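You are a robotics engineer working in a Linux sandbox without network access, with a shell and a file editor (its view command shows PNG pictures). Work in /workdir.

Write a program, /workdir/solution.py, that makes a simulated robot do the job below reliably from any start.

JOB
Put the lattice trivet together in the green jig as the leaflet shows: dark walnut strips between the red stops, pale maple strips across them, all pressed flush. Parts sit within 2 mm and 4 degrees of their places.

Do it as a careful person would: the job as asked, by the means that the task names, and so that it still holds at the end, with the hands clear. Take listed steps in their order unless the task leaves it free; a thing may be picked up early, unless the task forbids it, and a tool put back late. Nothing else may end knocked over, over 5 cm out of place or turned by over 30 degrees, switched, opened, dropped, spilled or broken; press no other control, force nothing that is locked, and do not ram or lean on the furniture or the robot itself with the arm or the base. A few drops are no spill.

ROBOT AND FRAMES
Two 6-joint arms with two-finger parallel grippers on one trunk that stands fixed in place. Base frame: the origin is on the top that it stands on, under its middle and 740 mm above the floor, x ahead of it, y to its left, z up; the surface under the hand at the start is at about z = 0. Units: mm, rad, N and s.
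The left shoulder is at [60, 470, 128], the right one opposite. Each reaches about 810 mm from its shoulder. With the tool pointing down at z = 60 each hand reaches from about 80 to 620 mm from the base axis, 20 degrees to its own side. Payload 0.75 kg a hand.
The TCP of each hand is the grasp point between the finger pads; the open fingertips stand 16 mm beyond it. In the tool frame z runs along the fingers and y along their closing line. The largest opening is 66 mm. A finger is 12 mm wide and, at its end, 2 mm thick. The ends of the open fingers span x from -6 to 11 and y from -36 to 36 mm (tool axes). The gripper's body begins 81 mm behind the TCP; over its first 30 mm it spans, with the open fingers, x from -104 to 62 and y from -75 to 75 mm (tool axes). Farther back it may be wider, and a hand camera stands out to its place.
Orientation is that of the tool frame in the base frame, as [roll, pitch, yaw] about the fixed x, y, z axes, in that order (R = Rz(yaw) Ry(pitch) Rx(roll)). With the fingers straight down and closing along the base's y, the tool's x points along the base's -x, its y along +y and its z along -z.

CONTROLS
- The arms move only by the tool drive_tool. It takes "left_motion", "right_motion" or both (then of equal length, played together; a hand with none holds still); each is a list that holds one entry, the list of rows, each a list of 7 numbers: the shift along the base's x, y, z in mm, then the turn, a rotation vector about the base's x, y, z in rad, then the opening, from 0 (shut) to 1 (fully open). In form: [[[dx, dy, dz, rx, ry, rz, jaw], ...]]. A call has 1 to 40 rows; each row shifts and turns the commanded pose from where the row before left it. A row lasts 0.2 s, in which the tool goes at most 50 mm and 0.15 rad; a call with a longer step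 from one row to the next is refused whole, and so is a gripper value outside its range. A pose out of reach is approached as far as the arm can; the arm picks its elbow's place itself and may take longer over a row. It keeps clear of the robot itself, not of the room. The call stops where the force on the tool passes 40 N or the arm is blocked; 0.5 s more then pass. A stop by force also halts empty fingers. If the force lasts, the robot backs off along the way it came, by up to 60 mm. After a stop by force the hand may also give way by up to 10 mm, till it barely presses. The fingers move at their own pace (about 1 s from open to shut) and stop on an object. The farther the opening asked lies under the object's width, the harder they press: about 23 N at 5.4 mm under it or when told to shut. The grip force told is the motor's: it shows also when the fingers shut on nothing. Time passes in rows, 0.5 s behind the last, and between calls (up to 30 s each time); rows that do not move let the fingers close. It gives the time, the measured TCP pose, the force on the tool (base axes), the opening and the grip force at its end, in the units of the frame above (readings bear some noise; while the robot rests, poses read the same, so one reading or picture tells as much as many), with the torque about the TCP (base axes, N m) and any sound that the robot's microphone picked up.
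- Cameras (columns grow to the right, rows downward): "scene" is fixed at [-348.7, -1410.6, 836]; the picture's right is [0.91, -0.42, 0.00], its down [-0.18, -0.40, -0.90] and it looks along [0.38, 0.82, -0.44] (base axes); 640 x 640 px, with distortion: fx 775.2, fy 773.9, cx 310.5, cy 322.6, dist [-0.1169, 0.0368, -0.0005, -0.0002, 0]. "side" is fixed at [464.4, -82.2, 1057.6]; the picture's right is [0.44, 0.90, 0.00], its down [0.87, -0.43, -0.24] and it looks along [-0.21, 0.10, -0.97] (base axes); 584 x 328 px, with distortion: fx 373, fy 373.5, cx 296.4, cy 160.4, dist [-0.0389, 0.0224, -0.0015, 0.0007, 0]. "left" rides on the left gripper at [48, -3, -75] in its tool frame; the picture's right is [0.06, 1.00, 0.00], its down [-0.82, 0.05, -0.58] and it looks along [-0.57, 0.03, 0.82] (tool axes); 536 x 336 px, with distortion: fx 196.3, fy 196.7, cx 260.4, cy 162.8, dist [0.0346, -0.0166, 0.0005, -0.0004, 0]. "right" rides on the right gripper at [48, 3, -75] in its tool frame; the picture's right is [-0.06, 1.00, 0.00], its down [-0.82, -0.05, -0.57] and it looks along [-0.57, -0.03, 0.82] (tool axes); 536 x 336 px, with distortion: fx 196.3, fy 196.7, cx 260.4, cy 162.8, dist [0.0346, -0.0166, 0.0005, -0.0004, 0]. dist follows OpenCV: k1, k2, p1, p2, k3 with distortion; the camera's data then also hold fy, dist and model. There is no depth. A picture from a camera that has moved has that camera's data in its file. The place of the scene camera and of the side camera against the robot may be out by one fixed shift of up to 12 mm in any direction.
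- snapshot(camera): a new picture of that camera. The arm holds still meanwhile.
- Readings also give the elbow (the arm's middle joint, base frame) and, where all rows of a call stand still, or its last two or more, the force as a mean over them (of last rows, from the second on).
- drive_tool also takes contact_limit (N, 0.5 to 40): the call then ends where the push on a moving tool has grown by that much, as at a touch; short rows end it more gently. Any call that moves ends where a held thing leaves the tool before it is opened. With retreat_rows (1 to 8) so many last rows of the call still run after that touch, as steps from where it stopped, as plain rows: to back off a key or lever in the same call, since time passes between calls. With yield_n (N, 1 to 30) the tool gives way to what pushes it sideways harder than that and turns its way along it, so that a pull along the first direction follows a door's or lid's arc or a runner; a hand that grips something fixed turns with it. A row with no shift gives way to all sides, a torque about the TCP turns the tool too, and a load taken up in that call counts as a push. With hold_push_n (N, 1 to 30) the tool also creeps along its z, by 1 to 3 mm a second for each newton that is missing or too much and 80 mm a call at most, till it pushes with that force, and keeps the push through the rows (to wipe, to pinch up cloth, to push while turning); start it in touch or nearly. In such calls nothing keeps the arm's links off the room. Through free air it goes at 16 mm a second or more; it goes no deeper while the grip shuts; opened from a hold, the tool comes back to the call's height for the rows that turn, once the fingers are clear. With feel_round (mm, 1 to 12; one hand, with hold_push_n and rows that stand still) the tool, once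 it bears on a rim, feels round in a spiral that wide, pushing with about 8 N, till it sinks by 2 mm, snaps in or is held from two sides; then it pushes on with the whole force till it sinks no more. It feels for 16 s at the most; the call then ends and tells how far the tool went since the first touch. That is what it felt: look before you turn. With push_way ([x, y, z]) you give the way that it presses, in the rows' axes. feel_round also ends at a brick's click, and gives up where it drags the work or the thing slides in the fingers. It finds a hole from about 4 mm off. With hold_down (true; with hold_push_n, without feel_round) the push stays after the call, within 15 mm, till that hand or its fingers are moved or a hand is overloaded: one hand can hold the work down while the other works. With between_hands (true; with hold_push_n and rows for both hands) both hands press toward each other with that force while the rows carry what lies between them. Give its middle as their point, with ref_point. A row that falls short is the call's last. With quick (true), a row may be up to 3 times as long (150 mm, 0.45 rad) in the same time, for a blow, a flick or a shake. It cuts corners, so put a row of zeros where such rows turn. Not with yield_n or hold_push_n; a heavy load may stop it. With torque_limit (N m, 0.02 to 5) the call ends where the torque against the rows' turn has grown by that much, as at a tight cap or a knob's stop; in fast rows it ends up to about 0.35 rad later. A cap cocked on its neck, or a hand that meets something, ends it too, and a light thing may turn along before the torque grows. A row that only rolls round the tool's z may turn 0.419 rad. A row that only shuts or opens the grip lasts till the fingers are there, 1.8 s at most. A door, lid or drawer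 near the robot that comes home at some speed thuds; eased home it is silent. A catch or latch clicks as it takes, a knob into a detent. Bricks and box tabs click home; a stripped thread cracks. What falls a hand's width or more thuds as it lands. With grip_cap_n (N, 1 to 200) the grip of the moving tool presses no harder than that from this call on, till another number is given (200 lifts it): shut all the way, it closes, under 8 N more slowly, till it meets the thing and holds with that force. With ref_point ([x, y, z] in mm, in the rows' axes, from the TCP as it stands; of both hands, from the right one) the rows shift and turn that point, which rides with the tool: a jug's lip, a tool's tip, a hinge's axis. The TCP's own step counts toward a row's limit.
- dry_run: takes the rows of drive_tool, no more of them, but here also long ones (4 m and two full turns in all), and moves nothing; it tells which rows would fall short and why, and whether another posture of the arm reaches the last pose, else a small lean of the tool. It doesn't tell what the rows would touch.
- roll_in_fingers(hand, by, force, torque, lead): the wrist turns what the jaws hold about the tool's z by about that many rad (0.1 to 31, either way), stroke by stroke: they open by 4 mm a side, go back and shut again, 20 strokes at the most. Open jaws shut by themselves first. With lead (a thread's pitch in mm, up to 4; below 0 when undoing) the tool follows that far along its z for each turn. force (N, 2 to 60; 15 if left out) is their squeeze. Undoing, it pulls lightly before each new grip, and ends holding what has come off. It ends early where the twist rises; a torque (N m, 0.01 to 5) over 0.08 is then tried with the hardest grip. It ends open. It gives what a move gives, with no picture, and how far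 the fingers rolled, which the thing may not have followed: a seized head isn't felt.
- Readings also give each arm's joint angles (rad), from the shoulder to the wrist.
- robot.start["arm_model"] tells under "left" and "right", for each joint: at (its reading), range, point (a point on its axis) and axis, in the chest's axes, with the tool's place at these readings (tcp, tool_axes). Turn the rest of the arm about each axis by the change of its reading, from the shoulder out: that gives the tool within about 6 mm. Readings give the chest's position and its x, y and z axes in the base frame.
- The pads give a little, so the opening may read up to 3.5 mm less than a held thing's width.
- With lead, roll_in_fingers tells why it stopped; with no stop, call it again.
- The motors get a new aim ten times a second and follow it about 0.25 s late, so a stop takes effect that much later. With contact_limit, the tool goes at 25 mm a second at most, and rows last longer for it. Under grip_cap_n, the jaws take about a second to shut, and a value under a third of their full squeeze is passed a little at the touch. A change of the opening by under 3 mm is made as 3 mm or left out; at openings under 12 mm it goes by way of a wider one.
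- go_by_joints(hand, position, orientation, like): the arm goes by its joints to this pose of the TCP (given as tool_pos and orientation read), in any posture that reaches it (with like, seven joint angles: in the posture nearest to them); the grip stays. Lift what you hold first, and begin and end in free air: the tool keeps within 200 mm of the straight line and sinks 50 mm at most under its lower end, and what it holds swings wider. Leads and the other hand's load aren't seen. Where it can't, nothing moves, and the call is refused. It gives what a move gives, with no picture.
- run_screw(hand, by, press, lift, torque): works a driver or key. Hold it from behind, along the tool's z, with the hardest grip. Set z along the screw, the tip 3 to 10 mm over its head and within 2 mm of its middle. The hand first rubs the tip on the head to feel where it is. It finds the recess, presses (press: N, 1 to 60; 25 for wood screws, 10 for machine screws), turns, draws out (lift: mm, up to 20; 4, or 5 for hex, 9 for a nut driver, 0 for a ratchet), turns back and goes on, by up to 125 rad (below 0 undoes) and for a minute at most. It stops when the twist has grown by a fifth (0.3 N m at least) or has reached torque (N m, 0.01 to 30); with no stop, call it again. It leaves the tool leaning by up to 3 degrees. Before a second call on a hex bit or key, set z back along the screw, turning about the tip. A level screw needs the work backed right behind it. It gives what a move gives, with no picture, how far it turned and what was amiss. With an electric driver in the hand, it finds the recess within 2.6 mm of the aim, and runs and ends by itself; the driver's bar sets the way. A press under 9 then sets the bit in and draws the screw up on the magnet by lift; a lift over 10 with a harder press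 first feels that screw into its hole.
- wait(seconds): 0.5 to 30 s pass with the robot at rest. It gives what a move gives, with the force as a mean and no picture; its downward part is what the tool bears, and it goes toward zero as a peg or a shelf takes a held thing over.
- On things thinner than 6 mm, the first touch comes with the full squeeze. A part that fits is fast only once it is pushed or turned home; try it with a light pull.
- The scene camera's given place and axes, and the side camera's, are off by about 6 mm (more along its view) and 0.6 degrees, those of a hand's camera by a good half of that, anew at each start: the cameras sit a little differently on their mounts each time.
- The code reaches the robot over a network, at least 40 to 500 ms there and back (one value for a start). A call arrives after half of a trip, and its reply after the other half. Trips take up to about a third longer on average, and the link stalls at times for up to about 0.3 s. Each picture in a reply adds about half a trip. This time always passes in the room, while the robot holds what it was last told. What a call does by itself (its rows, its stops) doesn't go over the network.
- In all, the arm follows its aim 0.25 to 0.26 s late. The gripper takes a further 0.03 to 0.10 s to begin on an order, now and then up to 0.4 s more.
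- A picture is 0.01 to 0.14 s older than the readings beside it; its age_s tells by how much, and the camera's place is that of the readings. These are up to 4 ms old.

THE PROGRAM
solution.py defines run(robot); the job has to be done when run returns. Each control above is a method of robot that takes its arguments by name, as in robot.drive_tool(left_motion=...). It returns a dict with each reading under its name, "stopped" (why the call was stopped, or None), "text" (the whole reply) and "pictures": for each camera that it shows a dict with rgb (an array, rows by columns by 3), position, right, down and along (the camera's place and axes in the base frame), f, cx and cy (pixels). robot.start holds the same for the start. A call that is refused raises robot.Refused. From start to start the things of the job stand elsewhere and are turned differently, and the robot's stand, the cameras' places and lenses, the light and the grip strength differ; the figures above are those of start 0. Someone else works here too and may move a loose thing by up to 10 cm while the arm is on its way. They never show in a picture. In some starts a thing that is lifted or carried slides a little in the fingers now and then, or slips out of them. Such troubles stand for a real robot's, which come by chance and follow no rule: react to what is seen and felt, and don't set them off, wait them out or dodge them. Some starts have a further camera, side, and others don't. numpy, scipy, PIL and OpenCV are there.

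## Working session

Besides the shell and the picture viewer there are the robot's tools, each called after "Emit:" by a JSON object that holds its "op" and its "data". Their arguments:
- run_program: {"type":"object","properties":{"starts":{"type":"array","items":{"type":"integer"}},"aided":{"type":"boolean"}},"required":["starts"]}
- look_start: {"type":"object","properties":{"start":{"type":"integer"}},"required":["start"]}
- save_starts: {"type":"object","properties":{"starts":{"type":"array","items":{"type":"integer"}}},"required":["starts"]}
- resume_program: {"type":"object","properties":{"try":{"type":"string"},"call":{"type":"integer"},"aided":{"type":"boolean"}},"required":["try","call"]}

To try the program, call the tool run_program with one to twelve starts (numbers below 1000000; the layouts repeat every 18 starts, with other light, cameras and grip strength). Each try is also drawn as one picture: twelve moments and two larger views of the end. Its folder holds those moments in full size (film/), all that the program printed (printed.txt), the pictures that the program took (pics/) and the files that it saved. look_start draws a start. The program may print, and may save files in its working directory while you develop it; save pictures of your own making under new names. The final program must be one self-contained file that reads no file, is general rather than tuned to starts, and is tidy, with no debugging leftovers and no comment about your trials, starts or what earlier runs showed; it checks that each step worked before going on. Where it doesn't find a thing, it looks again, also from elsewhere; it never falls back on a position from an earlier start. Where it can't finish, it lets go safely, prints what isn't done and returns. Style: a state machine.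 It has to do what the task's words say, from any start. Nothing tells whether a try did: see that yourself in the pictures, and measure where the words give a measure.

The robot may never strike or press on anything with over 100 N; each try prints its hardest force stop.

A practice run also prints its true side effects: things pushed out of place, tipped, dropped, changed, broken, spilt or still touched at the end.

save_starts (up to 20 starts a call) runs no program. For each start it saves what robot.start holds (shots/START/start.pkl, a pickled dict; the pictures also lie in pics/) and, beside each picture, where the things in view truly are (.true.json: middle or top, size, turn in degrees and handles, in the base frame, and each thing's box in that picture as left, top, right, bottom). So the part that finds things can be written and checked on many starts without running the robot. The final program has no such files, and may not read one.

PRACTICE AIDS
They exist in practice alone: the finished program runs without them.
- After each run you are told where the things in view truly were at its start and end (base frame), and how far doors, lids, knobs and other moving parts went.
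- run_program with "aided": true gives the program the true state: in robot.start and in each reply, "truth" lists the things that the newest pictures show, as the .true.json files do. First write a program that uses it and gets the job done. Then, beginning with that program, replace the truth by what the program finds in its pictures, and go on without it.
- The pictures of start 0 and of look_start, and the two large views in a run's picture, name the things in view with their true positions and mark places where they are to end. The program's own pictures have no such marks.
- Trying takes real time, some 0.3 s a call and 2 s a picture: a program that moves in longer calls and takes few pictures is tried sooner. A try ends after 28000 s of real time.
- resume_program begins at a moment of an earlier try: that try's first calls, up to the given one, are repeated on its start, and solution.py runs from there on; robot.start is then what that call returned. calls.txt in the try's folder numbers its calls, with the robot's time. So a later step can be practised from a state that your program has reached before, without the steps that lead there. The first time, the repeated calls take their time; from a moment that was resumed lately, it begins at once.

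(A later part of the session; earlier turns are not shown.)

```bash
cd /workdir; cat dev/p3.py dev/p4.py
```

```text
# ---------------------------------------------------------------- arms

JOINTS = [0, 1, 3, 4, 5, 6]
STIFFNESS = np.array([60.0, 310.0, 300.0, 60.0, 60.0, 30.0]) * 1000
ROW_SHIFT, ROW_TURN = 48.0, 0.14
REACH = 585.0
# How much each joint's sag and dead band may change over a move of one radian,
# and how far the tool strays from its aim in any one call.
LAG_DRIFT = np.array([1, 12, 12, 3, 4, 1, 4, 4, 3, 1.5, 1.5, 2]) * 1e-3
SCATTER = np.array([0.7, 0.7, 0.9, 2e-3, 2e-3, 2.5e-3])


class Stopped(Exception):
    """A move could not be made to its end."""


class Blocked(Stopped):
    """A move through what should be free air has ended on something."""


def fingers_at(pose, lean=0.0):
    """The tool with its fingertips at a pose: pointing down, looking along x, its wrist drawn back by lean."""
    return pose @ frame(axes=rotation((0, -lean, 0)) @ np.diag([-1.0, 1.0, -1.0])) @ frame(-TIP)


def drawn_back(tool, distance, sideways=0.0):
    """A pose of the tool, moved back along its fingers and toward its camera's side."""
    return tool @ frame((sideways, 0, -distance))


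class Arm:
    """One arm: its kinematics, what its readings lack, and moves that allow for friction.

    A joint comes to rest short of its command by a sag and by a dead band against the
    way it went.  Both are learnt from each free move and added to the next.
    """

    def __init__(self, robot, hand):
        self.robot, self.hand = robot, hand
        model, chest = robot.start["arm_model"][hand], np.array(robot.start["chest position"])
        self.points = np.array(model["point"])[JOINTS] + chest
        self.axes = np.array(model["axis"])[JOINTS]
        self.axes /= np.linalg.norm(self.axes, axis=1)[:, None]
        self.home = np.array(model["at"])[JOINTS]
        self.home_pose = frame(model["tcp"] + chest, Rotation.from_matrix(np.array(model["tool_axes"]).T).as_matrix())
        self.shoulder = self.points[1]
        self.side = np.sign(self.shoulder[1])
        self.offsets, self.error = np.zeros(6), np.zeros(6)
        self.sag, self.band = np.array([[0, -14, -10, 0, 0, 0], [5, 9, 6, 2, 2, 4]]) * 1e-3
        self.lag_cov = np.diag((LAG_DRIFT / 2) ** 2)
        self.take(robot.start)
        self.command, self.opening = self.angles, FULL_OPENING
        self.read_mount = inverse(self.read_pose) @ Picture(robot.start["pictures"][hand]).read_pose
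        self.mount = None

    def take(self, reply):
        self.angles = np.array(reply[self.hand + "_joint angles"])[JOINTS]
        self.width = reply[self.hand + "_width"]
        self.force = np.array(reply[self.hand + "_ft_force"])
        self.refine(frame(reply[self.hand + "_tool_pos"],
                          Rotation.from_euler("xyz", reply[self.hand + "_orientation"]).as_matrix()))

    def refine(self, read_pose):
        """Makes the joint angles agree with a reading of the tool's pose, which is finer than theirs."""
        self.read_pose = read_pose
        pose, slopes = self.forward(self.angles)
        self.angles = self.angles + np.linalg.solve(slopes, gap(read_pose, pose))

    def picture(self):
        """A new picture of the hand camera.  Its place tells how far the arm has crept."""
        picture = Picture(self.robot.snapshot(camera=self.hand)["pictures"][self.hand])
        self.refine(picture.read_pose @ inverse(self.read_mount))
        if self.mount is not None:
            picture.hide_fingers(self.mount, self.width)
        return picture

    def forward(self, angles):
        """The tool's pose at these joint angles, and how each joint changes it."""
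        chain, points, axes = np.eye(4), [], []
        for point, axis, angle in zip(self.points, self.axes, angles - self.home):
            points.append(apply(chain, point))
            axes.append(chain[:3, :3] @ axis)
            turn = rotation(axis * angle)
            chain = chain @ frame(point - turn @ point, turn)
        pose = chain @ self.home_pose
        return pose, np.hstack([np.cross(axes, pose[:3, 3] - points), axes]).T

    def solve(self, pose, angles):
        """The joint readings, near the given ones, at which the tool truly has this pose."""
        goal, angles = moved(pose, -self.error), angles + self.offsets
        for _ in range(40):
            there, slopes = self.forward(angles)
            step = np.linalg.solve(slopes, gap(goal, there))
            angles = angles + step / max(1, abs(step).max() / 0.3)
            if abs(step).max() < 1e-4:
                return angles - self.offsets
        raise Stopped("the pose is out of reach")

    @property
    def pose(self):
        return moved(self.forward(self.angles + self.offsets)[0], self.error)

    def wrist(self, pose):
        """Where the wrist lies from the shoulder at this pose of the tool."""
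        return pose[:3, 3] - 200 * pose[:3, 2] - self.shoulder

    def stretch(self, pose):
        return np.linalg.norm(self.wrist(pose))

    def bearing(self, point):
        return np.arctan2(point[1] - self.shoulder[1], point[0] - self.shoulder[0])

    def twist(self, pose):
        """The camera's heading, counted from straight away from the shoulder."""
        return wrap(heading(pose @ HALF_TURN) - self.bearing(pose[:3, 3]))

    def within_reach(self, pose):
        """The pose, shifted toward or away from the shoulder as far as need be."""
        wrist = self.wrist(pose)
        out = np.linalg.norm(wrist[:2])
        wanted = np.clip(out, 240, np.sqrt((REACH - 20) ** 2 - wrist[2] ** 2))
        return frame(np.r_[wrist[:2] * (wanted / out - 1), 0]) @ pose

    def line(self, start, goal, speed, about=np.eye(4)):
        """Poses from start to goal that ease in and out.  The frame about, on the tool, goes straight."""
        turn = self.twist(goal) + self.bearing(goal[:3, 3]) - self.twist(start) - self.bearing(start[:3, 3])
        turn = np.array([0, 0, 0, 0, 0, turn])
        rest = gap(moved(goal @ about, -turn), start @ about)
        count = int(max(np.linalg.norm(rest[:3]), 260 * np.linalg.norm((rest + turn)[3:])) * 1.5 / speed) + 2
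        shares = (1 - np.cos(np.linspace(0, np.pi, count + 1)[1:])) / 2
        return [moved(moved(start @ about, rest * share), turn * share) @ inverse(about) for share in shares]

    def route(self, goals, speed=35.0, about=np.eye(4)):
        starts = [self.pose, *goals]
        return [pose for start, goal in zip(starts, goals) for pose in self.line(start, goal, speed, about)]

    def rows(self, commands):
        poses = [self.forward(command)[0] for command in (self.command, *commands)]
        return [gap(pose, last) for last, pose in zip(poses, poses[1:])]

    def path(self, poses):
        """The joint angles at each of a row of poses."""
        return list(itertools.accumulate(poses, lambda last, pose: self.solve(pose, last), initial=self.angles))[1:]

    def can_follow(self, poses):
        """Asks the robot whether the tool can pass through these poses."""
        try:
            commands = self.path(poses)
        except Stopped:
            return False
        chosen = np.unique(np.linspace(0, len(poses) - 1, 36).round().astype(int))
        rows = [[*map(float, row), self.opening / FULL_OPENING] for row in self.rows([commands[i] for i in chosen])]
        text = self.robot.dry_run(**{self.hand + "_motion": [rows]})["text"]
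        if "fall short" in text: print("   dry:", text[:200])  #DBG
        return "fall short" not in text

    def send(self, commands):
        """Plays joint commands as rows of the tool."""
        rows = []
        for step in self.rows(commands):
            parts = int(max(np.linalg.norm(step[:3]) / ROW_SHIFT, np.linalg.norm(step[3:]) / ROW_TURN)) + 1
            rows += [[*map(float, step / parts), self.opening / FULL_OPENING]] * parts
        for first in range(0, len(rows), 40):
            reply = self.robot.drive_tool(**{self.hand + "_motion": [rows[first:first + 40]]})
            self.take(reply)
            if reply["stopped"]:
                self.command = self.angles
                raise Stopped(reply["stopped"])
        self.command = commands[-1]

    def follow(self, path, free=True):
        """Takes the joints along a path, one step a row; free tells that it should end without touching."""
        angles, way, commands = self.angles, np.zeros(6), []
        for goal in path:
            going = abs(goal - angles) > 1.2e-3
            way, angles = np.where(going, np.sign(goal - angles), way), np.where(going, goal, angles)
            commands.append(np.where(way, goal, angles) + self.sag + way * self.band)
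        self.lag_cov += np.diag((LAG_DRIFT * (0.03 + np.linalg.norm(angles - self.angles))) ** 2)
        self.send(commands)
        miss = self.forward(self.angles)[0][:3, 3] - self.forward(path[-1])[0][:3, 3]
        if np.linalg.norm(miss) > 40:
            self.command = self.angles
            raise Stopped("the arm fell short of its aim")
        if free and miss[2] > 4 and self.force[2] > 10:
            raise Blocked("something is in the way")
        if free and way.any():
            self.learn(way)

    def learn(self, way):
        """Updates sag and dead band from where the joints that moved have come to rest."""
        used = np.flatnonzero(way)
        rows = np.hstack([np.eye(6), np.diag(way)])[used]
        noise = (np.linalg.inv(self.forward(self.angles)[1]) * SCATTER)[used]
        gain = self.lag_cov @ rows.T @ np.linalg.inv(rows @ self.lag_cov @ rows.T + noise @ noise.T)
        change = gain @ (self.command - self.angles - self.sag - way * self.band)[used]
        self.sag, self.band = self.sag + change[:6], np.maximum(self.band + change[6:], 0)
        self.lag_cov -= gain @ rows @ self.lag_cov

    def go(self, *goals, speed=35.0, free=True, about=np.eye(4)):
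        self.follow(self.path(self.route(goals, speed, about)), free)

    def approach(self, pose):
        """Comes down to a pose with a run-up of every joint, so that friction acts alike each time."""
        goal = self.solve(pose, self.angles)
        down = goal - self.solve(raised(pose, 8), goal)
        run_up = np.where(down < -5e-4, -1, 1) * np.maximum(abs(down), 8e-3)
        self.follow([(self.angles + goal - run_up) / 2] + [goal - run_up * share for share in (1, 1, 0.7, 0.35, 0.1, 0)])

    def jump(self, pose):
        """Goes by the joints, which also makes the robot's commanded pose known."""
        command = self.solve(pose, self.angles) + self.sag
        goal = self.forward(command)[0]
        self.take(self.robot.go_by_joints(hand=self.hand, position=goal[:3, 3].tolist(),
                                          orientation=Rotation.from_matrix(goal[:3, :3]).as_euler("xyz").tolist(),
                                          like=np.insert(command, 2, 0).tolist()))
        self.command = command

    def set_opening(self, opening):
        if opening != self.opening:
            self.opening = opening
            self.send([self.command])

    def push(self, *forces):
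        """Presses straight down from where the tool stands, with one force (N) a row."""
        yielding = -self.forward(self.angles)[1][2] / STIFFNESS
        friction = self.band * np.clip(yielding / 2e-4, -1, 1)
        self.send([self.angles + self.sag + force * yielding + (force > 0) * friction for force in forces])


# ---------------------------------------------------------------- the bench

WOOD_NAMES = {WALNUT: "walnut", MAPLE: "maple"}


@dataclass(frozen=True)
class Slot:
    """The place of one strip in the jig."""
    wood: int
    row: int

    @property
    def length(self):
        return LONG if abs(self.row) < 2 else SHORT

    @property
    def kind(self):
        return self.wood, self.length

    def strip(self, jig):
        offset = self.row * PITCH
        x, y, yaw = (offset, 0, np.pi / 2) if self.wood == WALNUT else (0, offset, 0)
        return Strip(self.wood, self.length, jig @ level(x, y, HEIGHT / 2, yaw), tracked=True)

    def __str__(self):
        return f"{'long' if self.length == LONG else 'short'} {WOOD_NAMES[self.wood]} strip in row {self.row:+d}"


# The leaflet's steps, in its order.
STEPS = [[Slot(wood, row) for row in rows] for wood in (WALNUT, MAPLE) for rows in ((0, -1, 1), (-2, 2))]
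KIT = {step[0].kind: len(step) for step in STEPS}

# Points on one finger in the tool frame, y counted from its pad outward, and on the gripper's rail.
FINGER_POINTS = np.array([[-2, 0, 16.5], [8, 0, 16.5], [-2, 2, 16.5], [8, 2, 16.5], [-5, 1, 7], [-5, 5, 7], [10, 5, 7],
                          [3, 10, -2], [3, 15, -13], [3, 24, -36]])
RAIL_POINTS = np.array(box_corners((-30, 0, 30), (-75, 75), (-81,)))


class Bench:
    """What is known of the jig and the strips, and the looks that tell it."""

    def __init__(self, arms):
        self.arms = arms
        self.jig = None
        self.sightings = []
        self.loose = []
        self.filled = []
        self.barred = []        # places where putting a strip down has failed

    def calibrate(self, arm, tool):
        """Adds a sighting of the tool in the jig's frame; refits all joint offsets and the jig's place."""
        for other, _, earlier in self.sightings:
            if other is arm and np.linalg.norm(gap(tool, earlier) * (1, 1, 1, 200, 200, 200)) < 60:
                return
        self.sightings.append((arm, arm.angles, tool))
        prior = np.diag(np.r_[np.tile([1, 1.5, 1.5, 3, 3, 3], 2) * DEG, 1e3, 1e3, 10] ** -2.0)
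        weight = np.array([1.2, 1.2, 1.2, 0.25 * DEG, 0.25 * DEG, 0.25 * DEG]) ** -2
        for _ in range(4):
            information = prior.copy()
            pull = -prior @ np.concatenate([a.offsets for a in self.arms] + [np.zeros(3)])
            for seen_by, angles, seen in self.sightings:
                pose, slopes = seen_by.forward(angles + seen_by.offsets)
                x, y, _ = pose[:3, 3] - self.jig[:3, 3]
                rows = np.zeros((6, 15))
                first = 6 * self.arms.index(seen_by)
                rows[:, first:first + 6] = slopes
                rows[[0, 1, 0, 1, 5], [12, 13, 14, 14, 14]] = -1, -1, y, -x, -1
                information += rows.T @ (rows * weight[:, None])
                pull += rows.T @ (weight * gap(self.jig @ seen, pose))
            change = np.linalg.solve(information, pull)
            for i, each in enumerate(self.arms):
                each.offsets = each.offsets + change[6 * i:6 * i + 6]
            self.jig = moved(self.jig, np.r_[change[12:14], 0, 0, 0, change[14]])

    def sight_jig(self, arm, picture):
        """Searches a whole picture for the jig and calibrates by it; tells whether it was there."""
        if arm.mount is None:
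            arm.mount = find_mount(picture, arm.read_mount, arm.width)
            if arm.mount is None:
                return False
            picture.hide_fingers(arm.mount, arm.width)
        seen = find_jig(picture, arm.pose @ arm.mount)
        if seen is not None:
            seen = seen if seen[0, 0] > 0 else seen @ HALF_TURN
            if self.jig is None:
                self.jig = level(*seen[:2, 3], PLATE_TOP, heading(seen))
            self.calibrate(arm, inverse(seen) @ arm.pose)
        return seen is not None

    def fixed(self):
        return [Body(JIG, self.jig)] + [slot.strip(self.jig) for slot in self.filled]

    def look(self, arm, held=None):
        """Takes a picture and, where it shows enough of the jig, corrects the arm's pose by it.

        A held strip is given at its pose in the tool frame.  Returns the picture and the camera's pose.
        """
        picture = arm.picture()
        arm.error = np.zeros(6)
        bodies, tool = self.fixed(), arm.pose
        blockers = self.loose + ([held.at(tool @ held.pose)] if held else [])
        camera, cov = fit(picture, tool @ arm.mount, spread(tool, 2.5, 0.7), bodies, (7, 5, 3, 2.5), blockers)
        if bodies[0].support > 0.7 and bodies[0].shown > 45:
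            arm.error = gap(camera @ inverse(arm.mount), tool)
        DEBUG.look(self, arm, picture, camera, bodies, blockers)  #DBG
        return picture, arm.pose @ arm.mount

    def measure(self, picture, camera, slot):
        """The strip in a slot as a picture shows it, or None if it isn't to be seen there."""
        wanted = slot.strip(self.jig)
        others = [body for body in self.fixed() if not np.allclose(body.pose, wanted.pose) or body.shape is JIG]
        for shift, turn in (((0.3, 0.8, 2), (1, 1.5, 0.5)), ((4, 3, 3), (3, 2, 2))):
            strip = track(picture, camera, wanted.at(wanted.pose, spread(wanted.pose, shift, turn)), others)
            strip.likeness = likeness(picture, camera, strip, others)
            DEBUG.show(picture, camera, [strip], f"slot{slot.wood}{slot.row:+d}")  #DBG
            if strip.support > 0.72 and strip.shown > 25 and strip.likeness > 0.3:
                return strip
        return None

    def open_slots(self):
        """The empty slots of the first step that isn't finished."""
        empty = ([slot for slot in step if slot not in self.filled] for step in STEPS)
        return next((slots for slots in empty if slots), [])

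    def lacks(self, kind, sure=True):
        """Whether not every strip of a kind is accounted for; with sure, by a fit that leaves no doubt."""
        loose = [strip for strip in self.loose if strip.is_sure() or not sure]
        return sum(each.kind == kind for each in loose + self.filled) < KIT[kind]

    def is_on_jig(self, strip):
        return abs(apply(inverse(self.jig), strip.line())[:, :2]).max(1).min() < PLATE_HALF

    def is_contradicted(self, picture, camera, strip):
        """Whether a picture shows that a loose strip doesn't lie as it is thought to."""
        others = [body for body in self.fixed() + self.loose if body is not strip]
        _, shown = picture.plan_view(camera, strip.line()[None])
        if shown.mean() < 0.7:
            return False
        fitted = refit(picture, camera, strip.at(strip.pose, spread(strip.bed(), 5, (2, 1.5, 2))), others)
        plain = shown.all() and np.linalg.norm(gap(strip.pose, camera)[:3]) < 450
        return fitted.shown > 60 and (fitted.support < 0.45 or plain and not fitted.is_borne_out())

    def is_on_leaflet(self, strip):
        """Whether what was taken for a strip is a part of the leaflet."""
        (x, y, _), (eye_x, eye_y, _) = apply(inverse(self.jig), [strip.pose[:3, 3], strip.seen_from[:3, 3]])
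        return x > PLATE_HALF and abs(np.interp(PLATE_HALF, (eye_x, x), (eye_y, y))) < 230

    def spot(self, picture, camera, fallen):
        """Brings the list of loose strips up to date by a picture; looks for fallen ones too, if asked."""
        strips = [strip for strip in self.loose if not self.is_contradicted(picture, camera, strip)]
        before = list(strips)  #DBG
        self.loose, rivals = list(filter(Strip.is_sure, strips)), [strip for strip in strips if not strip.is_sure()]
        for slot in self.open_slots() if fallen else ():
            strip = self.measure(picture, camera, slot) if self.lacks(slot.kind) else None
            if strip and not coincides(camera, strip, self.loose):
                strip.seen_from = camera
                (self.loose if strip.is_sure() else rivals).append(strip)
        for wood in {wood for wood, _ in filter(self.lacks, KIT)}:
            rivals += find_strips(picture, camera, wood, self.fixed() + self.loose, fallen)
        for strip in sorted(rivals, key=Strip.merit, reverse=True):
            wanted = strip.is_sure() or self.lacks(strip.kind, sure=False)
            if wanted and not self.is_on_leaflet(strip) and not coincides(strip.seen_from, strip, self.fixed() + self.loose):
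                self.loose.append(strip)
        DEBUG.show(picture, camera, [s for s in self.loose if s not in before], "spot")  #DBG

    def clashes(self, tool, opening, strip):
        """How many points of the gripper come down on something other than this strip."""
        fingers = [(FINGER_POINTS + (0, width / 2, 0)) * (1, side, 1)
                   for side in (-1, 1) for width in (WIDTH + 2, opening)]
        points, above = apply(tool, np.concatenate([*fingers, RAIL_POINTS])), tool[:3, 3] + (0, 0, 1e5)
        others = [body for body in self.fixed() + self.loose if body is not strip]
        return (sum(crosses_boxes(above, points, body, 1.0, False).sum() for body in others)
                + (apply(tool, RAIL_POINTS)[:, 2] < 7).sum())
```

```bash
cd /workdir; cat dev/p2.py
```

```text
# ---------------------------------------------------------------- edge models

BLOCK, STOP, PLATE, WALNUT, MAPLE, FINGER, TOOTH, ANY = range(8)
# For each kind of edge: the mix of red, green and blue that is larger inside than
# outside, and the least step that counts, as a share of the brightness there.
# A TOOTH of a walnut strip stands out from the notch behind it; ANY is any change of colour.
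EDGE_MIX = np.array([[1, -1, 0], [1, -1, 0], [-1, 1, 0], [.6, -1.5, .4], [0, 0, 1],
                     [-.33, -.33, -.33], [.33, .33, .33], [0, 0, 0]], np.float32)
EDGE_STEP = np.array([0.05, 0.15, 0.05, 0.045, 0.025, 0.2, 0.06, 0.07])
SPACING = 2.5


@dataclass
class Shape:
    """Points on the edges of a rigid thing, and the boxes that it fills."""
    point: np.ndarray
    tangent: np.ndarray
    faces: np.ndarray
    kind: np.ndarray
    boxes: np.ndarray


def shape_of(parts):
    """Builds a Shape from convex parts, each a kind and its corners."""
    boxes = np.array([[np.min(c, axis=0), np.max(c, axis=0)] for _, c in parts], float)
    rows = []
    for kind, corners in parts:
        hull = ConvexHull(corners)
        for i, simplex in enumerate(hull.simplices):
            for k, j in enumerate(hull.neighbors[i]):
                one, other = hull.equations[i, :3], hull.equations[j, :3]
                a, b = hull.points[np.delete(simplex, k)]
                length = np.linalg.norm(b - a)
                if j < i or one @ other > 0.999 or length < 6:
                    continue
                for s in np.linspace(2, length - 2, int(length / SPACING)):
                    rows.append(np.r_[a + (b - a) * s / length, (b - a) / length, one, other, kind])
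    rows = np.array(rows)
    point, faces = rows[:, :3], rows[:, 6:12].reshape(-1, 2, 3)
    keep = np.ones(len(rows), bool)
    if len({kind for kind, _ in parts}) == 1:
        # Where two parts of one piece of wood meet, there is no edge.
        for k in (0, 1):
            probe = (point + 0.2 * faces[:, k] - 0.1 * faces[:, 1 - k])[:, None]
            square = abs(faces[:, k]).max(1) > 0.99
            keep &= ~(square & ((probe > boxes[:, 0]) & (probe < boxes[:, 1])).all(2).any(1))
    return Shape(point[keep], rows[keep, 3:6], faces[keep], rows[keep, 12].astype(int), boxes)


def box_corners(xs, ys, zs):
    return list(itertools.product(xs, ys, zs))


def jig_shape():
    parts = [(PLATE, box_corners((-PLATE_HALF, PLATE_HALF), (-PLATE_HALF, PLATE_HALF), (-PLATE_TOP, 0)))]
    for x, y in itertools.product((np.arange(4) - 1.5) * PITCH, repeat=2):
        corners = []
        for half, zs in ((BLOCK_HALF, (0, BLOCK_TOP - CHAMFER)), (BLOCK_HALF - CHAMFER, (BLOCK_TOP,))):
            corners += box_corners((x - half, x + half), (y - half, y + half), zs)
        parts.append((BLOCK, corners))
    for row, side in itertools.product(range(-2, 3), (-1, 1)):
        y = (LONG if abs(row) < 2 else SHORT) / 2 + 0.4
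        section = ((y, 0), (y, 3.2), (y + 1.4, 4.6), (y + 8.8, 4.6), (y + 8.8, 0))
        parts.append((STOP, [(row * PITCH + x, side * v, z) for x in (-6, 6) for v, z in section]))
    return shape_of(parts)


def notch_places(length):
    count = int(length / PITCH) + 1
    return (np.arange(count) - (count - 1) / 2) * PITCH


def strip_shape(wood, length):
    """Walnut strips have their notches up, maple strips down."""
    up = 1 if wood == WALNUT else -1
    sides, half = (-WIDTH / 2, WIDTH / 2), HEIGHT / 2
    parts = [(wood, box_corners((-length / 2, length / 2), sides, (-up * half, 0)))]
    notches = notch_places(length)
    for a, b in zip(np.r_[-length / 2, notches + NOTCH / 2], np.r_[notches - NOTCH / 2, length / 2]):
        top = (a + CHAMFER * (a > -length / 2), b - CHAMFER * (b < length / 2))
        parts.append((wood, box_corners((a, b), sides, (0, up * (half - CHAMFER)))
                      + box_corners(top, sides, (up * half,))))
    return shape_of(parts)


JIG = jig_shape()
STOPS = slice(-10, None)
STRIPS = {(wood, length): strip_shape(wood, length)
          for wood in (WALNUT, MAPLE) for length in (LONG, SHORT)}

# One finger's outline as the hand camera sees it, y counted from its pad outward.
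FINGER_FAR = np.array([[-1.9, 0.1, 16.6], [-16.4, 4.1, -23.4]])
FINGER_END = np.array([[-1.9, 0.1, 16.6], [7.5, 0.1, 16.6]])
FINGER_NEAR = np.array([[7.9, 2.0, 16.6], [14.2, 14.3, -13.4]])
FINGER_COVER = np.array([[-30.0, 7.0, -58.0], [-1.9, 0.1, 16.6], [7.9, 0.1, 16.6], [7.9, 2.0, 16.6],
                         [19.2, 23.5, -36.0], [20.0, 110.0, -36.0], [-30.0, 110.0, -58.0]])


@dataclass(eq=False)
class Body:
    """A shape at a pose.  With a covariance, a fit may move it.

    A tracked body is known closely enough for any edge of the picture to count as its own.
    """
    shape: Shape
    pose: np.ndarray
    cov: np.ndarray = None
    tracked: bool = False
    shown: int = 0
    support: float = 0.0
    ends: tuple = (False, False)


class Strip(Body):
    """A strip of the kit at a pose."""

    def __init__(self, wood, length, pose, cov=None, tracked=False):
        super().__init__(STRIPS[wood, length], pose, cov, tracked)
        self.wood, self.length, self.likeness = wood, length, 0.0
        self.seen_from = None       # the camera's pose, if a search has found it

    @property
    def kind(self):
        return self.wood, self.length

    @property
    def roll(self):
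        """By how many quarter turns about its length it is from standing as it is built in."""
        return round(np.arctan2(self.pose[2, 1], self.pose[2, 2]) / QUARTER)

    def is_fallen(self):
        """Whether it lies on its side or its back, or on other things."""
        return bool(self.roll) or self.pose[2, 3] > HEIGHT / 2 + 5

    def bed(self):
        """A frame in its middle with x along it and y level; a slight slope counts as none."""
        slope = np.arcsin(self.pose[2, 0])
        tilt = rotation((0, -slope * (abs(slope) > 2 * DEG), 0))
        return level(*self.pose[:3, 3], heading(self.pose)) @ frame(axes=tilt)

    def at(self, pose, cov=None, tracked=False):
        return Strip(self.wood, self.length, pose, cov, tracked)

    def facing(self, direction):
        """The strip's pose, turned end for end if its x points against a direction."""
        return self.pose if self.pose[:3, 0] @ direction > 0 else self.pose @ HALF_TURN

    def line(self):
        return apply(self.pose, np.linspace((-self.length / 2, 0, 0), (self.length / 2, 0, 0), 15))

    def section(self):
        """Its width and height as it lies."""
        return (HEIGHT, WIDTH) if self.roll % 2 else (WIDTH, HEIGHT)

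    def distance(self, points):
        """How far points lie from the strip's middle line, seen from above."""
        local = apply(inverse(level(*self.pose[:3, 3], heading(self.pose))), points)
        return np.hypot(np.maximum(abs(local[..., 0]) - self.length / 2, 0), local[..., 1])

    def miss(self, goal):
        """Where its two ends lie from those of a goal pose: along, across and up."""
        ends = np.array([[-self.length / 2, 0, 0], [self.length / 2, 0, 0]])
        return apply(inverse(goal) @ self.facing(goal[:3, 0]), ends) - ends

    def is_borne_out(self):
        """Whether the last fit found the strip's edges, colour and notches where they should be."""
        enough = 0.8 if self.tracked else (0.85 if self.wood == MAPLE else 0.72) - 0.1 * bool(self.roll)
        return self.support > enough and self.shown > 40 and self.likeness > (0.55 if self.tracked else 0.3)

    def is_clear(self):
        return self.is_borne_out() and all(self.ends)

    def is_sure(self):
        """False for a strip that a search has found by a poor fit."""
        return self.seen_from is None or self.support + self.likeness / 2 > 1.3

    def merit(self):
        """Rates the last fit, to choose among several."""
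        return self.is_borne_out() + self.support + self.likeness / 2 + 0.2 * sum(self.ends)


# ---------------------------------------------------------------- pictures

class Picture:
    """A hand camera's picture and its lens."""

    def __init__(self, data):
        self.rgb = cv2.GaussianBlur(data["rgb"].astype(np.float32), (0, 0), 0.6)
        self.focal = np.array([data["f"], data.get("fy", data["f"])])
        self.middle = np.array([data["cx"], data["cy"]])
        self.dist = np.array(data.get("dist", np.zeros(5)), float)
        axes = np.array([data["right"], data["down"], data["along"]]).T
        self.read_pose = frame(data["position"], Rotation.from_matrix(axes).as_matrix())
        self.free = np.ones(self.rgb.shape[:2], np.uint8)

    def project(self, camera, points):
        local = (points - camera[:3, 3]) @ camera[:3, :3]
        depth = np.maximum(local[..., 2], 0.3 * np.linalg.norm(local, axis=-1))
        x, y = local[..., 0] / depth, local[..., 1] / depth
        r = np.minimum(x * x + y * y, 3.0)
        k1, k2, p1, p2, k3 = self.dist
        scale = 1 + r * (k1 + r * (k2 + r * k3))
        return np.stack([x * scale + 2 * p1 * x * y + p2 * (r + 2 * x * x),
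                         y * scale + 2 * p2 * x * y + p1 * (r + 2 * y * y)], -1) * self.focal + self.middle

    def colours(self, pixels):
        return cv2.remap(self.rgb, pixels.astype(np.float32), None, cv2.INTER_LINEAR,
                         borderMode=cv2.BORDER_REPLICATE)

    def is_free(self, pixels):
        """Whether pixels lie in the picture and clear of the fingers."""
        x, y = np.moveaxis(np.rint(pixels).astype(int), -1, 0)
        rows, columns = self.free.shape
        inside = (x > 1) & (x < columns - 2) & (y > 1) & (y < rows - 2)
        return inside & (self.free[y * inside, x * inside] > 0)

    def hide_fingers(self, mount, opening):
        self.free[:] = 1
        for side in (-1, 1):
            corners = (FINGER_COVER + (0, opening / 2, 0)) * (1, side, 1)
            outline = np.concatenate([np.linspace(a, b, 12) for a, b in zip(corners, np.roll(corners, -1, 0))])
            cv2.fillPoly(self.free, [np.rint(self.project(mount, outline)).astype(np.int32)], 0)
        self.free = cv2.erode(self.free, np.ones((7, 7), np.uint8))

    def normals(self, camera, points, tangents, outward):
        """Pixels of edge points, the edges' outward normals there and pixels per mm along them."""
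        pixels = self.project(camera, points)
        along = (self.project(camera, points + 0.1 * tangents) - pixels) / 0.1
        scale = np.linalg.norm(along, axis=1) + 1e-9
        normals = along[:, ::-1] * (-1, 1) / scale[:, None]
        side = ((self.project(camera, points + 0.1 * outward) - pixels) * normals).sum(1)
        return pixels, normals * np.where(side < 0, -1, 1)[:, None], scale

    def steps(self, pixels, normals, kinds, reach):
        """Offsets along the normals, and each edge's step there in units of the least that counts."""
        offsets = np.arange(-reach - 1, reach + 1.01, 0.25)
        probes = pixels[:, None] + offsets[:, None] * normals[:, None]
        colours, free = self.colours(probes), self.is_free(probes)
        change, mean = colours[:, :-8] - colours[:, 8:], (colours[:, :-8] + colours[:, 8:]) / 2 + 1
        steps = (change * EDGE_MIX[kinds][:, None]).sum(2)
        # A change of hue weighs more than one of brightness, which a shadow makes too.
        hue = change - mean * (change.sum(2) / mean.sum(2))[..., None]
        steps = np.where((kinds == ANY)[:, None], np.hypot(change.mean(2), 2 * np.linalg.norm(hue, axis=2)), steps)
        least = EDGE_STEP[kinds] * colours.mean((1, 2)) + np.where(kinds == ANY, 4, 1)
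        return offsets[4:-4], steps * free[:, :-8] * free[:, 8:] / least[:, None]

    def find_edges(self, pixels, normals, kinds, reach):
        """Searches along each normal; gives the edge's pixel and whether there is one."""
        offsets, steps = self.steps(pixels, normals, kinds, reach)
        best = (steps * np.exp(-0.5 * (offsets / reach) ** 2)).argmax(1)
        peak = steps[np.arange(len(best)), best]
        share = np.maximum(steps - 0.6 * peak[:, None], 0) * (abs(offsets - offsets[best, None]) <= 2)
        shift = (share * offsets).sum(1) / (share.sum(1) + 1e-9)
        return pixels + shift[:, None] * normals, (peak > 1) & (abs(offsets[best]) < reach)

    def slopes(self, camera, points, normals):
        """How far a point's image moves along its normal for each mm that the point moves."""
        pixels = self.project(camera, points)
        return np.stack([((self.project(camera, points + 0.01 * axis) - pixels) * normals).sum(1) / 0.01
                         for axis in np.eye(3)], 1)

    def plan_view(self, camera, ground):
        """Colours at a grid of world points, and where the picture shows them well."""
        pixels = self.project(camera, ground)
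        rays = ground - camera[:3, 3]
        rays /= np.linalg.norm(rays, axis=-1, keepdims=True)
        return self.colours(pixels) + 1, self.is_free(pixels) & (rays[..., 2] < -0.3) & (rays @ camera[:3, 2] > 0.5)


def crosses_boxes(eye, points, body, margin, beyond, parts=slice(None)):
    """Whether the rays from the eye to the points (or on, beyond them) pass through parts of a body."""
    back = inverse(body.pose)
    start = apply(back, eye)
    rays = (apply(back, points) - start)[:, None] + 1e-9
    one = (body.shape.boxes[parts, 0] - margin - start) / rays
    other = (body.shape.boxes[parts, 1] + margin - start) / rays
    enter, leave = np.minimum(one, other).max(2), np.maximum(one, other).min(2)
    return ((enter < leave) & (leave > 0) & (beyond | (enter < 1))).any(1)


def visible_edges(picture, camera, body, others):
    """A body's edge points that the picture should show, with pixels, normals, kinds and weights."""
    shape, eye = body.shape, camera[:3, 3]
    facing = np.einsum("ij,ikj->ik", apply(inverse(body.pose), eye) - shape.point, shape.faces)
    use = facing[:, 0] * facing[:, 1] < 0
    outward = shape.faces.sum(1)
    if shape.kind[0] == MAPLE and not body.tracked:
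        # Maple hardly stands out from the bench, but its lit top does from all around it.
        upward = shape.faces @ body.pose[2, :3] > 0.71
        use = (upward & (facing > 0)).any(1)
        outward = (shape.faces * ~upward[..., None]).sum(1)
    index = np.flatnonzero(use)
    points = apply(body.pose, shape.point[index])
    rays = points - eye
    use = picture.is_free(picture.project(camera, points))
    use &= rays @ camera[:3, 2] > 0.5 * np.linalg.norm(rays, axis=1)
    index, points = index[use], points[use]
    use = ~crosses_boxes(eye, points, body, -0.8, False)
    kinds = np.where(body.tracked, ANY, shape.kind[index])
    if shape.kind[0] == WALNUT or body.tracked:
        # An edge with more of the same strip behind it shows only at the teeth of a walnut strip.
        backed, rays = crosses_boxes(eye, points, body, -0.8, True), points - eye
        kinds[backed & (np.hypot(*rays[:, :2].T) > -rays[:, 2])] = TOOTH
        use &= ~backed | (body.tracked and shape.kind[0] == WALNUT) & (abs(shape.tangent[index, 1]) > 0.9)
< truncated lines 307-348 >
...ound in edges:
                points = apply(body.pose, body.shape.point[index])
                miss = ((target - picture.project(eye.pose, points)) * normals).sum(1) - swell[kinds]
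                slopes = picture.slopes(eye.pose, points, normals)
                rows = np.zeros((len(index), size))
                rows[np.arange(len(index)), 6 * len(loose) + kinds] = 1
                for sign, b in ((-1, eye), (1, body)):
                    if id(b) in column:
                        rows[:, column[id(b)]:column[id(b)] + 6] = sign * np.c_[
                            slopes, np.cross(points - b.pose[:3, 3], slopes)]
                noise = reach / 5
                trust = found * weight / (noise ** 2 + miss ** 2)
                information += rows.T @ (rows * trust[:, None])
                pull += rows.T @ (trust * miss)
            change = np.linalg.solve(information, pull)
            for i, b in enumerate(loose):
                b.pose = moved(b.pose, change[6 * i:6 * i + 6])
            swell += change[6 * len(loose):]
    cov = np.linalg.inv(information)
    for i, b in enumerate(loose):
        b.cov = cov[6 * i:6 * i + 6, 6 * i:6 * i + 6]
    for body, index, target, normals, kinds, weight, found in edges:
        miss = ((target - picture.project(eye.pose, apply(body.pose, body.shape.point[index]))) * normals).sum(1)
        good = found & (abs(miss - swell[kinds]) < 1.3)
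        body.support = float(weight @ good / weight.sum())
        if body.shape is not JIG and good.any():
            body.ends = ends_shown(picture, body, index[good], target[good], normals[good])
    return eye.pose, eye.cov


def ends_shown(picture, strip, index, pixels, normals):
    """For each end of a strip: whether its edge was found, with another colour beyond it."""
    shape, kind = strip.shape, strip.wood
    probes = pixels[:, None] + np.array([-2.0, 3.0, 6.0])[:, None] * normals[:, None]
    colours = picture.colours(probes)
    tone = colours @ EDGE_MIX[kind]
    plain = np.median(tone[:, 0]) - tone[:, 1:].max(1) > EDGE_STEP[kind] * colours.mean()
    across = abs(shape.tangent[index, 1 + strip.roll % 2]) > 0.9
    plain = (plain | strip.tracked) & picture.is_free(probes[:, 1]) & across
    x = shape.point[index, 0] / shape.boxes[0, 1, 0]
    return tuple(bool((plain & (side * x > 0.999)).sum() >= 2) for side in (-1, 1))


# ---------------------------------------------------------------- finding things

def find_mount(picture, nominal, opening):
    """Where the camera truly sits on the tool, from the fingertips in its picture; or None."""
    points, tangents, outward = [], [], []
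    for side in (-1, 1):
        for (a, b), count in ((FINGER_FAR, 14), (FINGER_END, 8), (FINGER_NEAR, 14)):
            for share in np.linspace(0.15, 0.85, count):
                point = a + (b - a) * share
                points.append((point + (0, opening / 2, 0)) * (1, side, 1))
                tangents.append((b - a) * (1, side, 1) / np.linalg.norm(b - a))
                outward.append((point - (3, 4, 4)) * (1, side, 1))
    points, tangents, outward = np.array(points), np.array(tangents), np.array(outward)
    kinds = np.full(len(points), FINGER)
    _, normals, _ = picture.normals(nominal, points, tangents, outward)
    shifts = np.array(list(itertools.product(np.arange(-11, 11.1, 1.0), np.arange(-11, 11.1, 1.0),
                                             np.arange(-14, 14.1, 2.0))))
    pixels = picture.project(nominal, points - shifts[:, None])
    inner, outer = (picture.colours(pixels + s * normals).mean(2) + 5 for s in (-2.0, 2.0))
    mount = frame(nominal[:3, 3] + shifts[np.minimum(np.log(outer / inner), 0.7).sum(1).argmax()], nominal[:3, :3])
    prior = np.linalg.inv(spread(nominal, 5, 0.3))
    for reach in (4, 3, 2.5, 2.5):
        pixels, normals, _ = picture.normals(mount, points, tangents, outward)
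        target, found = picture.find_edges(pixels, normals, kinds, reach)
        miss = ((target - pixels) * normals).sum(1)
        slopes = picture.slopes(mount, points, normals)
        rows = -np.c_[slopes, np.cross(points - mount[:3, 3], slopes)]
        trust = found / ((reach / 4) ** 2 + miss ** 2)
        mount = moved(mount, np.linalg.solve(prior + rows.T @ (rows * trust[:, None]),
                                             prior @ gap(nominal, mount) + rows.T @ (trust * miss)))
    return mount if np.mean(found & (abs(miss) < 0.8)) > 0.7 else None


def ground_grid(middle, half, step, z):
    ticks = np.arange(-half, half + 0.1, step)
    x, y = np.meshgrid(middle[0] + ticks, middle[1] + ticks)
    return np.stack([x, y, np.full_like(x, z)], -1)


def greenness(colours):
    red, green, blue = np.moveaxis(colours, -1, 0)
    return ((2 * green - red - blue) > 0.055 * colours.sum(-1)) & (green > 0.97 * red)


def find_jig(picture, camera):
    """The jig's pose as seen from a roughly known camera pose, or None."""
    step = 3.0
    ground = ground_grid(camera[:2, 3] + 150 * camera[:2, 2], 600, step, PLATE_TOP)
    colours, valid = picture.plan_view(camera, ground)
    green = (np.where(greenness(colours), 1, -1) * valid).astype(np.float32)
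    around = ground_grid((0, 0), 195, step, 0)
    guesses = []
    for yaw in np.arange(-45, 45, 3) * DEG:
        local = abs(apply(level(0, 0, 0, -yaw), around)[..., :2])
        block = (abs(local % PITCH - PITCH / 2) < BLOCK_HALF).all(-1) & (local < 2 * PITCH).all(-1)
        out = local.max(-1) - PLATE_HALF
        pattern = np.select([block, out < 0, out < 18], [-2, 1, -0.5]).astype(np.float32)
        score = cv2.filter2D(green, -1, pattern, borderType=cv2.BORDER_CONSTANT)
        guesses.append((score.max(), *ground.reshape(-1, 3)[score.argmax()], yaw))
    _, x, y, z, yaw = max(guesses)
    best, most = None, 0
    for quarter, dx, dy in [(q, *d) for d in ((0, 0), (7, 0), (-7, 0), (0, 7), (0, -7)) for q in (0, 1)]:
        pose = level(x + dx, y + dy, z, yaw + quarter * np.pi / 2)
        jig = Body(JIG, pose, spread(pose, 12, 4))
        fit(picture, camera, None, [jig], (10, 8, 5, 3, 2.5))
        if jig.support > most and jig.shown > 250:
            best, most = jig, jig.support
        if quarter and most > 0.85:
            break
    return best.pose if most > 0.7 else None


def bar_guesses(picture, camera, wood, z, others):
    """Places where the plan view shows a further bar of this wood's colour: (score, strip)."""
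    step, eye, middle = 2.0, camera[:3, 3], camera[:2, 3] + 200 * camera[:2, 2]
    ground = ground_grid(middle, 280, step, z + (HEIGHT / 2 if wood == MAPLE else 3))
    colours, valid = picture.plan_view(camera, ground)
    if wood == MAPLE:
        tone, flank, enough = np.log(colours[..., 2]), 6, 0.12
    else:
        dark = -np.log(colours[..., 1])
        tone, flank, enough = dark - 0.6 * (colours[..., 0] < 1.12 * colours[..., 1]), 8, 0.4
    # Where a known strip of that wood shows, there is neither a further bar nor anything to mar one's flank.
    known = np.zeros(valid.shape, np.uint8)
    for other in others:
        if other.shape.kind[0] == wood:
            rays = apply(other.pose, box_corners(*np.outer((other.length + 2, WIDTH + 2, HEIGHT + 2), (-0.5, 0.5)))) - eye
            cells = (eye + rays * (ground[0, 0, 2] - eye[2]) / rays[:, 2:] - ground[0, 0])[:, :2] / step
            cv2.fillConvexPoly(known, cv2.convexHull(np.rint(cells).astype(np.int32)), 1)
    tone = np.where(valid, tone, np.nan)
    tone = np.dstack([np.where(known, np.nan, tone), np.where(known, -9, tone)]).astype(np.float32)
    size = tone.shape[0]
    centre = (size - 1) / 2
    guesses = []
    for yaw in np.arange(-90, 90, 3.0):
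        core, sides = cv2.split(cv2.warpAffine(tone, cv2.getRotationMatrix2D((centre, centre), yaw, 1), (size, size),
                                               borderValue=(np.nan, np.nan)))
        ridge = (np.minimum(np.roll(core, 1, 0), np.roll(core, -1, 0))
                 - np.maximum(np.roll(sides, flank, 0), np.roll(sides, -flank, 0)))
        vote = np.nan_to_num(np.clip(ridge / enough, 0, 1) - 0.4).astype(np.float32)
        for length in (LONG, SHORT):
            inner, outer = (cv2.boxFilter(vote, -1, (int(n / step) | 1, 1), normalize=False,
                                          borderType=cv2.BORDER_CONSTANT) for n in (length, length + 40))
            score = 2 * inner - outer
            peaks = (score == cv2.dilate(score, np.ones((9, 41), np.uint8))) & (inner > 12)
            for row, col in zip(*np.nonzero(peaks)):
                pose = level(*middle, z, yaw * DEG) @ frame(((col - centre) * step, (row - centre) * step, 0))
                guesses.append((score[row, col], Strip(wood, length, pose)))
    return guesses


def likeness(picture, camera, strip, others):
    """From 0 to 1: how well the two halves of a strip's upper face show its wood and its notches."""
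    wide, high = strip.section()
    bed = rolled(strip.pose, -strip.roll * QUARTER)
    in_notch, beside = [-5, -2.5, 0, 2.5, 5], [-16, -13, -11, 11, 13, 16]
    notch, y, offset = np.meshgrid(notch_places(strip.length), (-0.27 * wide, 0.27 * wide), in_notch + beside,
                                   indexing="ij")
    points = apply(bed, np.c_[(notch + offset).ravel(), y.ravel(), np.full(y.size, high / 2)])
    pixels = picture.project(camera, points)
    seen = picture.is_free(pixels)
    for other in others:
        seen &= ~crosses_boxes(camera[:3, 3], points, other, 0, False)
    colours = picture.colours(pixels[None]).reshape(*y.shape, 3)[seen.reshape(y.shape).all((1, 2))] + 1
    if not len(colours):
        return 0.0
    notches, wood = np.split(colours, [len(in_notch)], axis=2)
    # Against the lit bench, maple is as bright and no redder; walnut is dark and, unlike a shadow, purplish.
    red, green, blue = np.median(wood, axis=(0, 1, 2)) / np.percentile(picture.rgb[picture.free > 0], 80, axis=0)
    if not (green > 0.87 and red < 1.05 * green if strip.wood == MAPLE else green < 0.8 and red * blue > 1.04 * green ** 2):
        return 0.0
    change = np.log(notches / np.median(wood, axis=2, keepdims=True))
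    contrast = np.median(np.hypot(change.mean(3), 2 * change.std(3)).max(2), axis=0)
    _, across, up = (1 if strip.wood == WALNUT else -1) * strip.pose[:3, 2] @ bed[:3, :3]
    expected = up + across * np.array([-1, 1]) > 0.5
    return float(1 - abs(contrast / max(contrast.max(), 0.3) - expected).max())


def track(picture, camera, strip, others):
    """Fits a strip that may have shifted a little: tries many poses by its covariance, refines the best."""
    strip = strip.at(strip.pose, strip.cov, True)
    root, draws = np.linalg.cholesky(strip.cov), np.random.default_rng(0).standard_normal((12000, 6))
    expected = strip.pose
    for scale in (1.0, 0.3):
        index, pixels, normals, kinds, weight = visible_edges(picture, camera, strip, others)
        if len(index) < 10:
            return strip
        offsets, steps = picture.steps(pixels, normals, kinds, 30)
        merit = cv2.GaussianBlur((steps / (2 + abs(steps))).astype(np.float32), (9, 1), 2)
        # The few edges that run across the strip are all that tell its place along it.
        weight = weight * np.where(abs(strip.shape.tangent[index, 1]) > 0.9, 4, 1)
        points = apply(strip.pose, strip.shape.point[index])
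        slopes = picture.slopes(camera, points, normals)
        changes = scale * np.r_[draws, draws[:4000] / 4] @ root.T
        shifts = changes @ np.c_[slopes, np.cross(points - strip.pose[:3, 3], slopes)].T
        columns = np.clip(np.rint((shifts - offsets[0]) * 4), 0, len(offsets) - 1).astype(int)
        unlikely = np.linalg.norm(np.linalg.solve(root, (changes + gap(strip.pose, expected)).T), axis=0)
        score = merit[np.arange(len(index)), columns] @ weight - 1.5 * unlikely
        strip.pose = moved(strip.pose, changes[score.argmax()])
    fit(picture, camera, None, [strip], (2.5, 2.5, 2), others)
    return strip


def refit(picture, camera, strip, others):
    """Fits a loose strip's outline to a picture, from the best of a few starts along its length.

    The outline of a fallen walnut strip tells too little, so then its other edges are fitted too.
    """
    near = picture.focal[0] / np.linalg.norm(strip.pose[:3, 3] - camera[:3, 3])
    doubt = np.sqrt(strip.pose[:3, 0] @ strip.cov[:3, :3] @ strip.pose[:3, 0])
    trials = []
    for shift in (0, -doubt, doubt, -2 * doubt, 2 * doubt):
        trial = strip.at(strip.pose @ frame((shift, 0, 0)), strip.cov)
        fit(picture, camera, None, [trial], (3 + 4 * near, 3 + 2 * near, 3, 2.5), others)
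        trial.likeness = likeness(picture, camera, trial, others)
        trials.append(trial)
        if trial.support < 0.4 or trial.is_clear() and trial.likeness > 0.7:
            break
    best = max(trials, key=Strip.merit)
    if strip.wood == WALNUT and best.is_fallen() and best.support > 0.45 and best.likeness > 0.15:
        best = track(picture, camera, best.at(best.pose, strip.cov + spread(best.pose, (5, 0, 0), 0)), others)
        best.likeness = likeness(picture, camera, best, others)
    return best


def examine(picture, camera, strip, others):
    """Fits a strip that may have fallen, on each of its four sides; gives the best fit."""
    trials = []
    for quarter in range(4):
        guess = strip.at(rolled(strip.pose, quarter * QUARTER), spread(strip.pose, (6, 5, 5), (4, 3, 3)))
        trials.append(refit(picture, camera, guess, others))
        if trials[-1].support < 0.3:
            break
    return max(trials, key=Strip.merit)


def coincides(camera, strip, others):
    """Whether a strip would show where a known strip of its wood does."""
    alike = [other for other in others if other.shape.kind[0] == strip.wood]
    return any(crosses_boxes(camera[:3, 3], strip.line(), other, 2, True).mean() > 0.5 for other in alike)


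def find_strips(picture, camera, wood, others, fallen):
    """The further strips of one wood that a picture shows from end to end.

    They stand on the bench or, if they may have fallen, lie on any side and on other things.
    """
    levels = HEIGHT / 2 + np.array([0, 15, 30] if fallen else [0])
    guesses = [guess for z in levels for guess in bar_guesses(picture, camera, wood, z, others)]
    found, tried = [], []
    for _, guess in sorted(guesses, key=lambda guess: -guess[0]):
        known = [*others, *filter(Strip.is_sure, found)]
        if any(other.kind == guess.kind and abs(other.miss(guess.pose)).max() < 14 for other in tried):
            continue
        if not coincides(camera, guess, known):
            tried.append(guess)
            guess.cov = spread(guess.pose, (6, 5, 2.5), (0.5, 0.8, 3))
            strip = (examine if fallen else refit)(picture, camera, guess, known)
            if strip.is_clear():
                strip.seen_from = camera
                found.append(strip)
            elif len(tried) > len(found) + 6 + 3 * len(levels):
                break
    return found
```

```bash
cd /workdir; cat dev/dbg.py; cat dev/lf.sh; cat dev/lg.sh; ls runs | tail -12
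```

```text
_print, _log = print, open("log.txt", "w")
def print(*a, loud=True):
    _print(*a, file=_log, flush=True)
    if loud and not str(a[0]).startswith((" ", "==")): _print(*a)


class DEBUG:
    n = 0
    dump = True
    robot = None
    reply = None
    np.set_printoptions(precision=1, suppress=True, linewidth=220)

    def state(job, state):
        if DEBUG.robot is None:
            DEBUG.robot = job.robot
            for name in ("drive_tool", "snapshot"):
                def wrapped(_f=getattr(job.robot, name), _n=name, **k):
                    r = _f(**k); DEBUG.calls += 1
                    if _n == "snapshot": DEBUG.reply = r; DEBUG.n += 1
                    else:
                        DEBUG.time, DEBUG.text = r["time"], r["text"]
                        for line in r["text"].split("\n"):
                            if "sound" in line or "heard" in line: print("      SOUND", line)
                    return r
                setattr(job.robot, name, wrapped)
        print(f"== {state.name} t={DEBUG.time} pic={DEBUG.n}")
    time = 0
    calls = 0

    def note(*a):
        print("  ", *[round(float(x), 1) if isinstance(x, (float, np.floating)) else x for x in a])

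    def look(bench, arm, picture, camera, bodies, blockers):
        import pickle, copy
        DEBUG.bodies, DEBUG.blockers, DEBUG.arm = bodies, blockers, arm
        print("      look", DEBUG.n, arm.hand, [(b.shown, round(b.support, 2)) for b in bodies if b.shown > 15], "err", arm.error * [1, 1, 1, 57, 57, 57])

    def show(picture, camera, strips, tag, prior=None):
        import pickle, os
        truth = (DEBUG.reply or {}).get("truth") or []
        for s in strips:
            t = min((t for t in truth if WOOD_NAMES[s.wood] in t["name"]), key=lambda t: np.linalg.norm(t["centre"] - s.pose[:3, 3]), default=None)
            print("      ", tag, WOOD_NAMES[s.wood], s.length, s.pose[:3, 3], round(heading(s.pose) / DEG, 1), "sup", round(s.support, 2), s.shown, "roll", s.roll, "like", round(s.likeness, 2), [int(e) for e in s.ends],
                  "" if t is None else f"truth {t['size'][0]} {t['centre']} {t['yaw']} tilt {t.get('tilt')} {t.get('foot_top_z')}")
        pack = lambda b: (getattr(b, "wood", None), getattr(b, "length", None), b.pose)
        pickle.dump(dict(data=DEBUG.reply["pictures"], free=np.packbits(picture.free), camera=camera, strips=[pack(s) for s in strips], bodies=[pack(b) for b in DEBUG.bodies],
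                         blockers=[pack(b) for b in DEBUG.blockers], prior=prior, truth=truth, tool=DEBUG.arm.pose), open(f"d{DEBUG.n:03d}{tag}.pkl", "wb")) if DEBUG.dump else None
        im = cv2.resize(picture.rgb[:, :, ::-1].astype(np.uint8), None, fx=2, fy=2, interpolation=cv2.INTER_CUBIC)
        allb = [*[b for b in DEBUG.bodies if not (tag.startswith('slot') and b.shape is strips[0].shape and np.linalg.norm(b.pose[:3, 3] - strips[0].pose[:3, 3]) < 15)], *strips]
        for b in allb:
            i, px, n, kk, w = visible_edges(picture, camera, b, allb)
            if not len(i): continue
            t, f = picture.find_edges(px, n, kk, 2.5); ok = f & (np.linalg.norm(t - px, axis=1) < 1.3)
            for p, o in zip(px, ok): cv2.circle(im, tuple(np.rint((p + .5) * 2 - .5).astype(int)), 1, ((255, 80, 0) if b not in strips else (0, 255, 0)) if o else (0, 0, 255), -1)
        im = np.ascontiguousarray(im[::-1, ::-1]); cv2.putText(im, f"{DEBUG.n} {tag}", (10, 30), 0, 1, (0, 255, 255), 2)
        cv2.imwrite(f"v{DEBUG.n:03d}{tag}.jpg", im, [1, 80])


DROPS = 0.4
if DROPS:
    _carry, _rng = Job.carry, None
    def carry(self):
        global _rng
        move, arm = self.move, self.move.arm
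        _rng = _rng or np.random.default_rng(int(abs(arm.home_pose[0, 3]) * 1000))
        if move.strip.roll or self.setbacks.count(len(self.bench.filled)) > 2 or _rng.random() > DROPS:
            return _carry(self)
        stages = [aloft(arm.pose @ self.held.pose), *move.way[1:]] + [raised(move.goal, 10 if move.strip.wood == WALNUT else 24)] * bool(move.slot)
        route = arm.route([p @ inverse(self.held.pose) for p in stages], 28, self.held.pose)
        k = int(_rng.integers(3, len(route) + 4)); roll = _rng.choice([0, 0, 0, -40, 40]) * (k < len(route) - 6)
        arm.follow(arm.path(route[:k]))
        if roll: arm.go(rolled(raised(arm.pose @ self.held.pose, 10), roll * DEG) @ inverse(self.held.pose), about=self.held.pose)
        print(f"   TESTDROP {k}/{len(route)} roll {roll}")
        arm.opening = 40
        if roll or k >= len(route): arm.send([arm.command])
        else: arm.follow(arm.path(route[k:k + 3]), free=False)
        arm.go(raised(arm.pose, 25)); arm.set_opening(0)
        raise Stopped("test drop")
    Job.carry = carry


#!/bin/bash
# lf.sh RUN pattern nth before after : condensed log
grep -v "^      look\|hover\|pushed\|  level\|pressed\|  over\|inhand\|   tip\|^   grip\|calib\|^ *slot\|  width" /workdir/runs/$1/log.txt > /tmp/lf.txt
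n=$(grep -n -- "$2" /tmp/lf.txt | sed -n ${3:-1}p | cut -d: -f1); a=$((n-${4:-10})); [ $a -lt 1 ] && a=1
sed -n "$a,$((n+${5:-10}))p" /tmp/lf.txt | sed -E 's/ +/ /g; s/\[ /[/g; s/\.0([] ,])/\1/g; s/walnut/W/; s/maple/M/; s/ way .*//; s/strip in row //' | cut -c1-${W:-150}
#!/bin/bash
# lg.sh RUN pattern nth before after
f=/workdir/runs/$1/log.txt
n=$(grep -n -- "$2" $f | sed -n ${3:-1}p | cut -d: -f1)
a=$((n-${4:-10})); [ $a -lt 1 ] && a=1
sed -n "$a,$((n+${5:-10}))p" $f | sed -E 's/ +/ /g; s/\[ /[/g; s/\.0([] ,])/\1/g; s/walnut/W/; s/maple/M/' | cut -c1-${W:-170}
022_start34
022_start39
023_start24
023_start25
023_start27
023_start34
024_start28
024_start30
024_start31
024_start32
024_start33
024_start35
```

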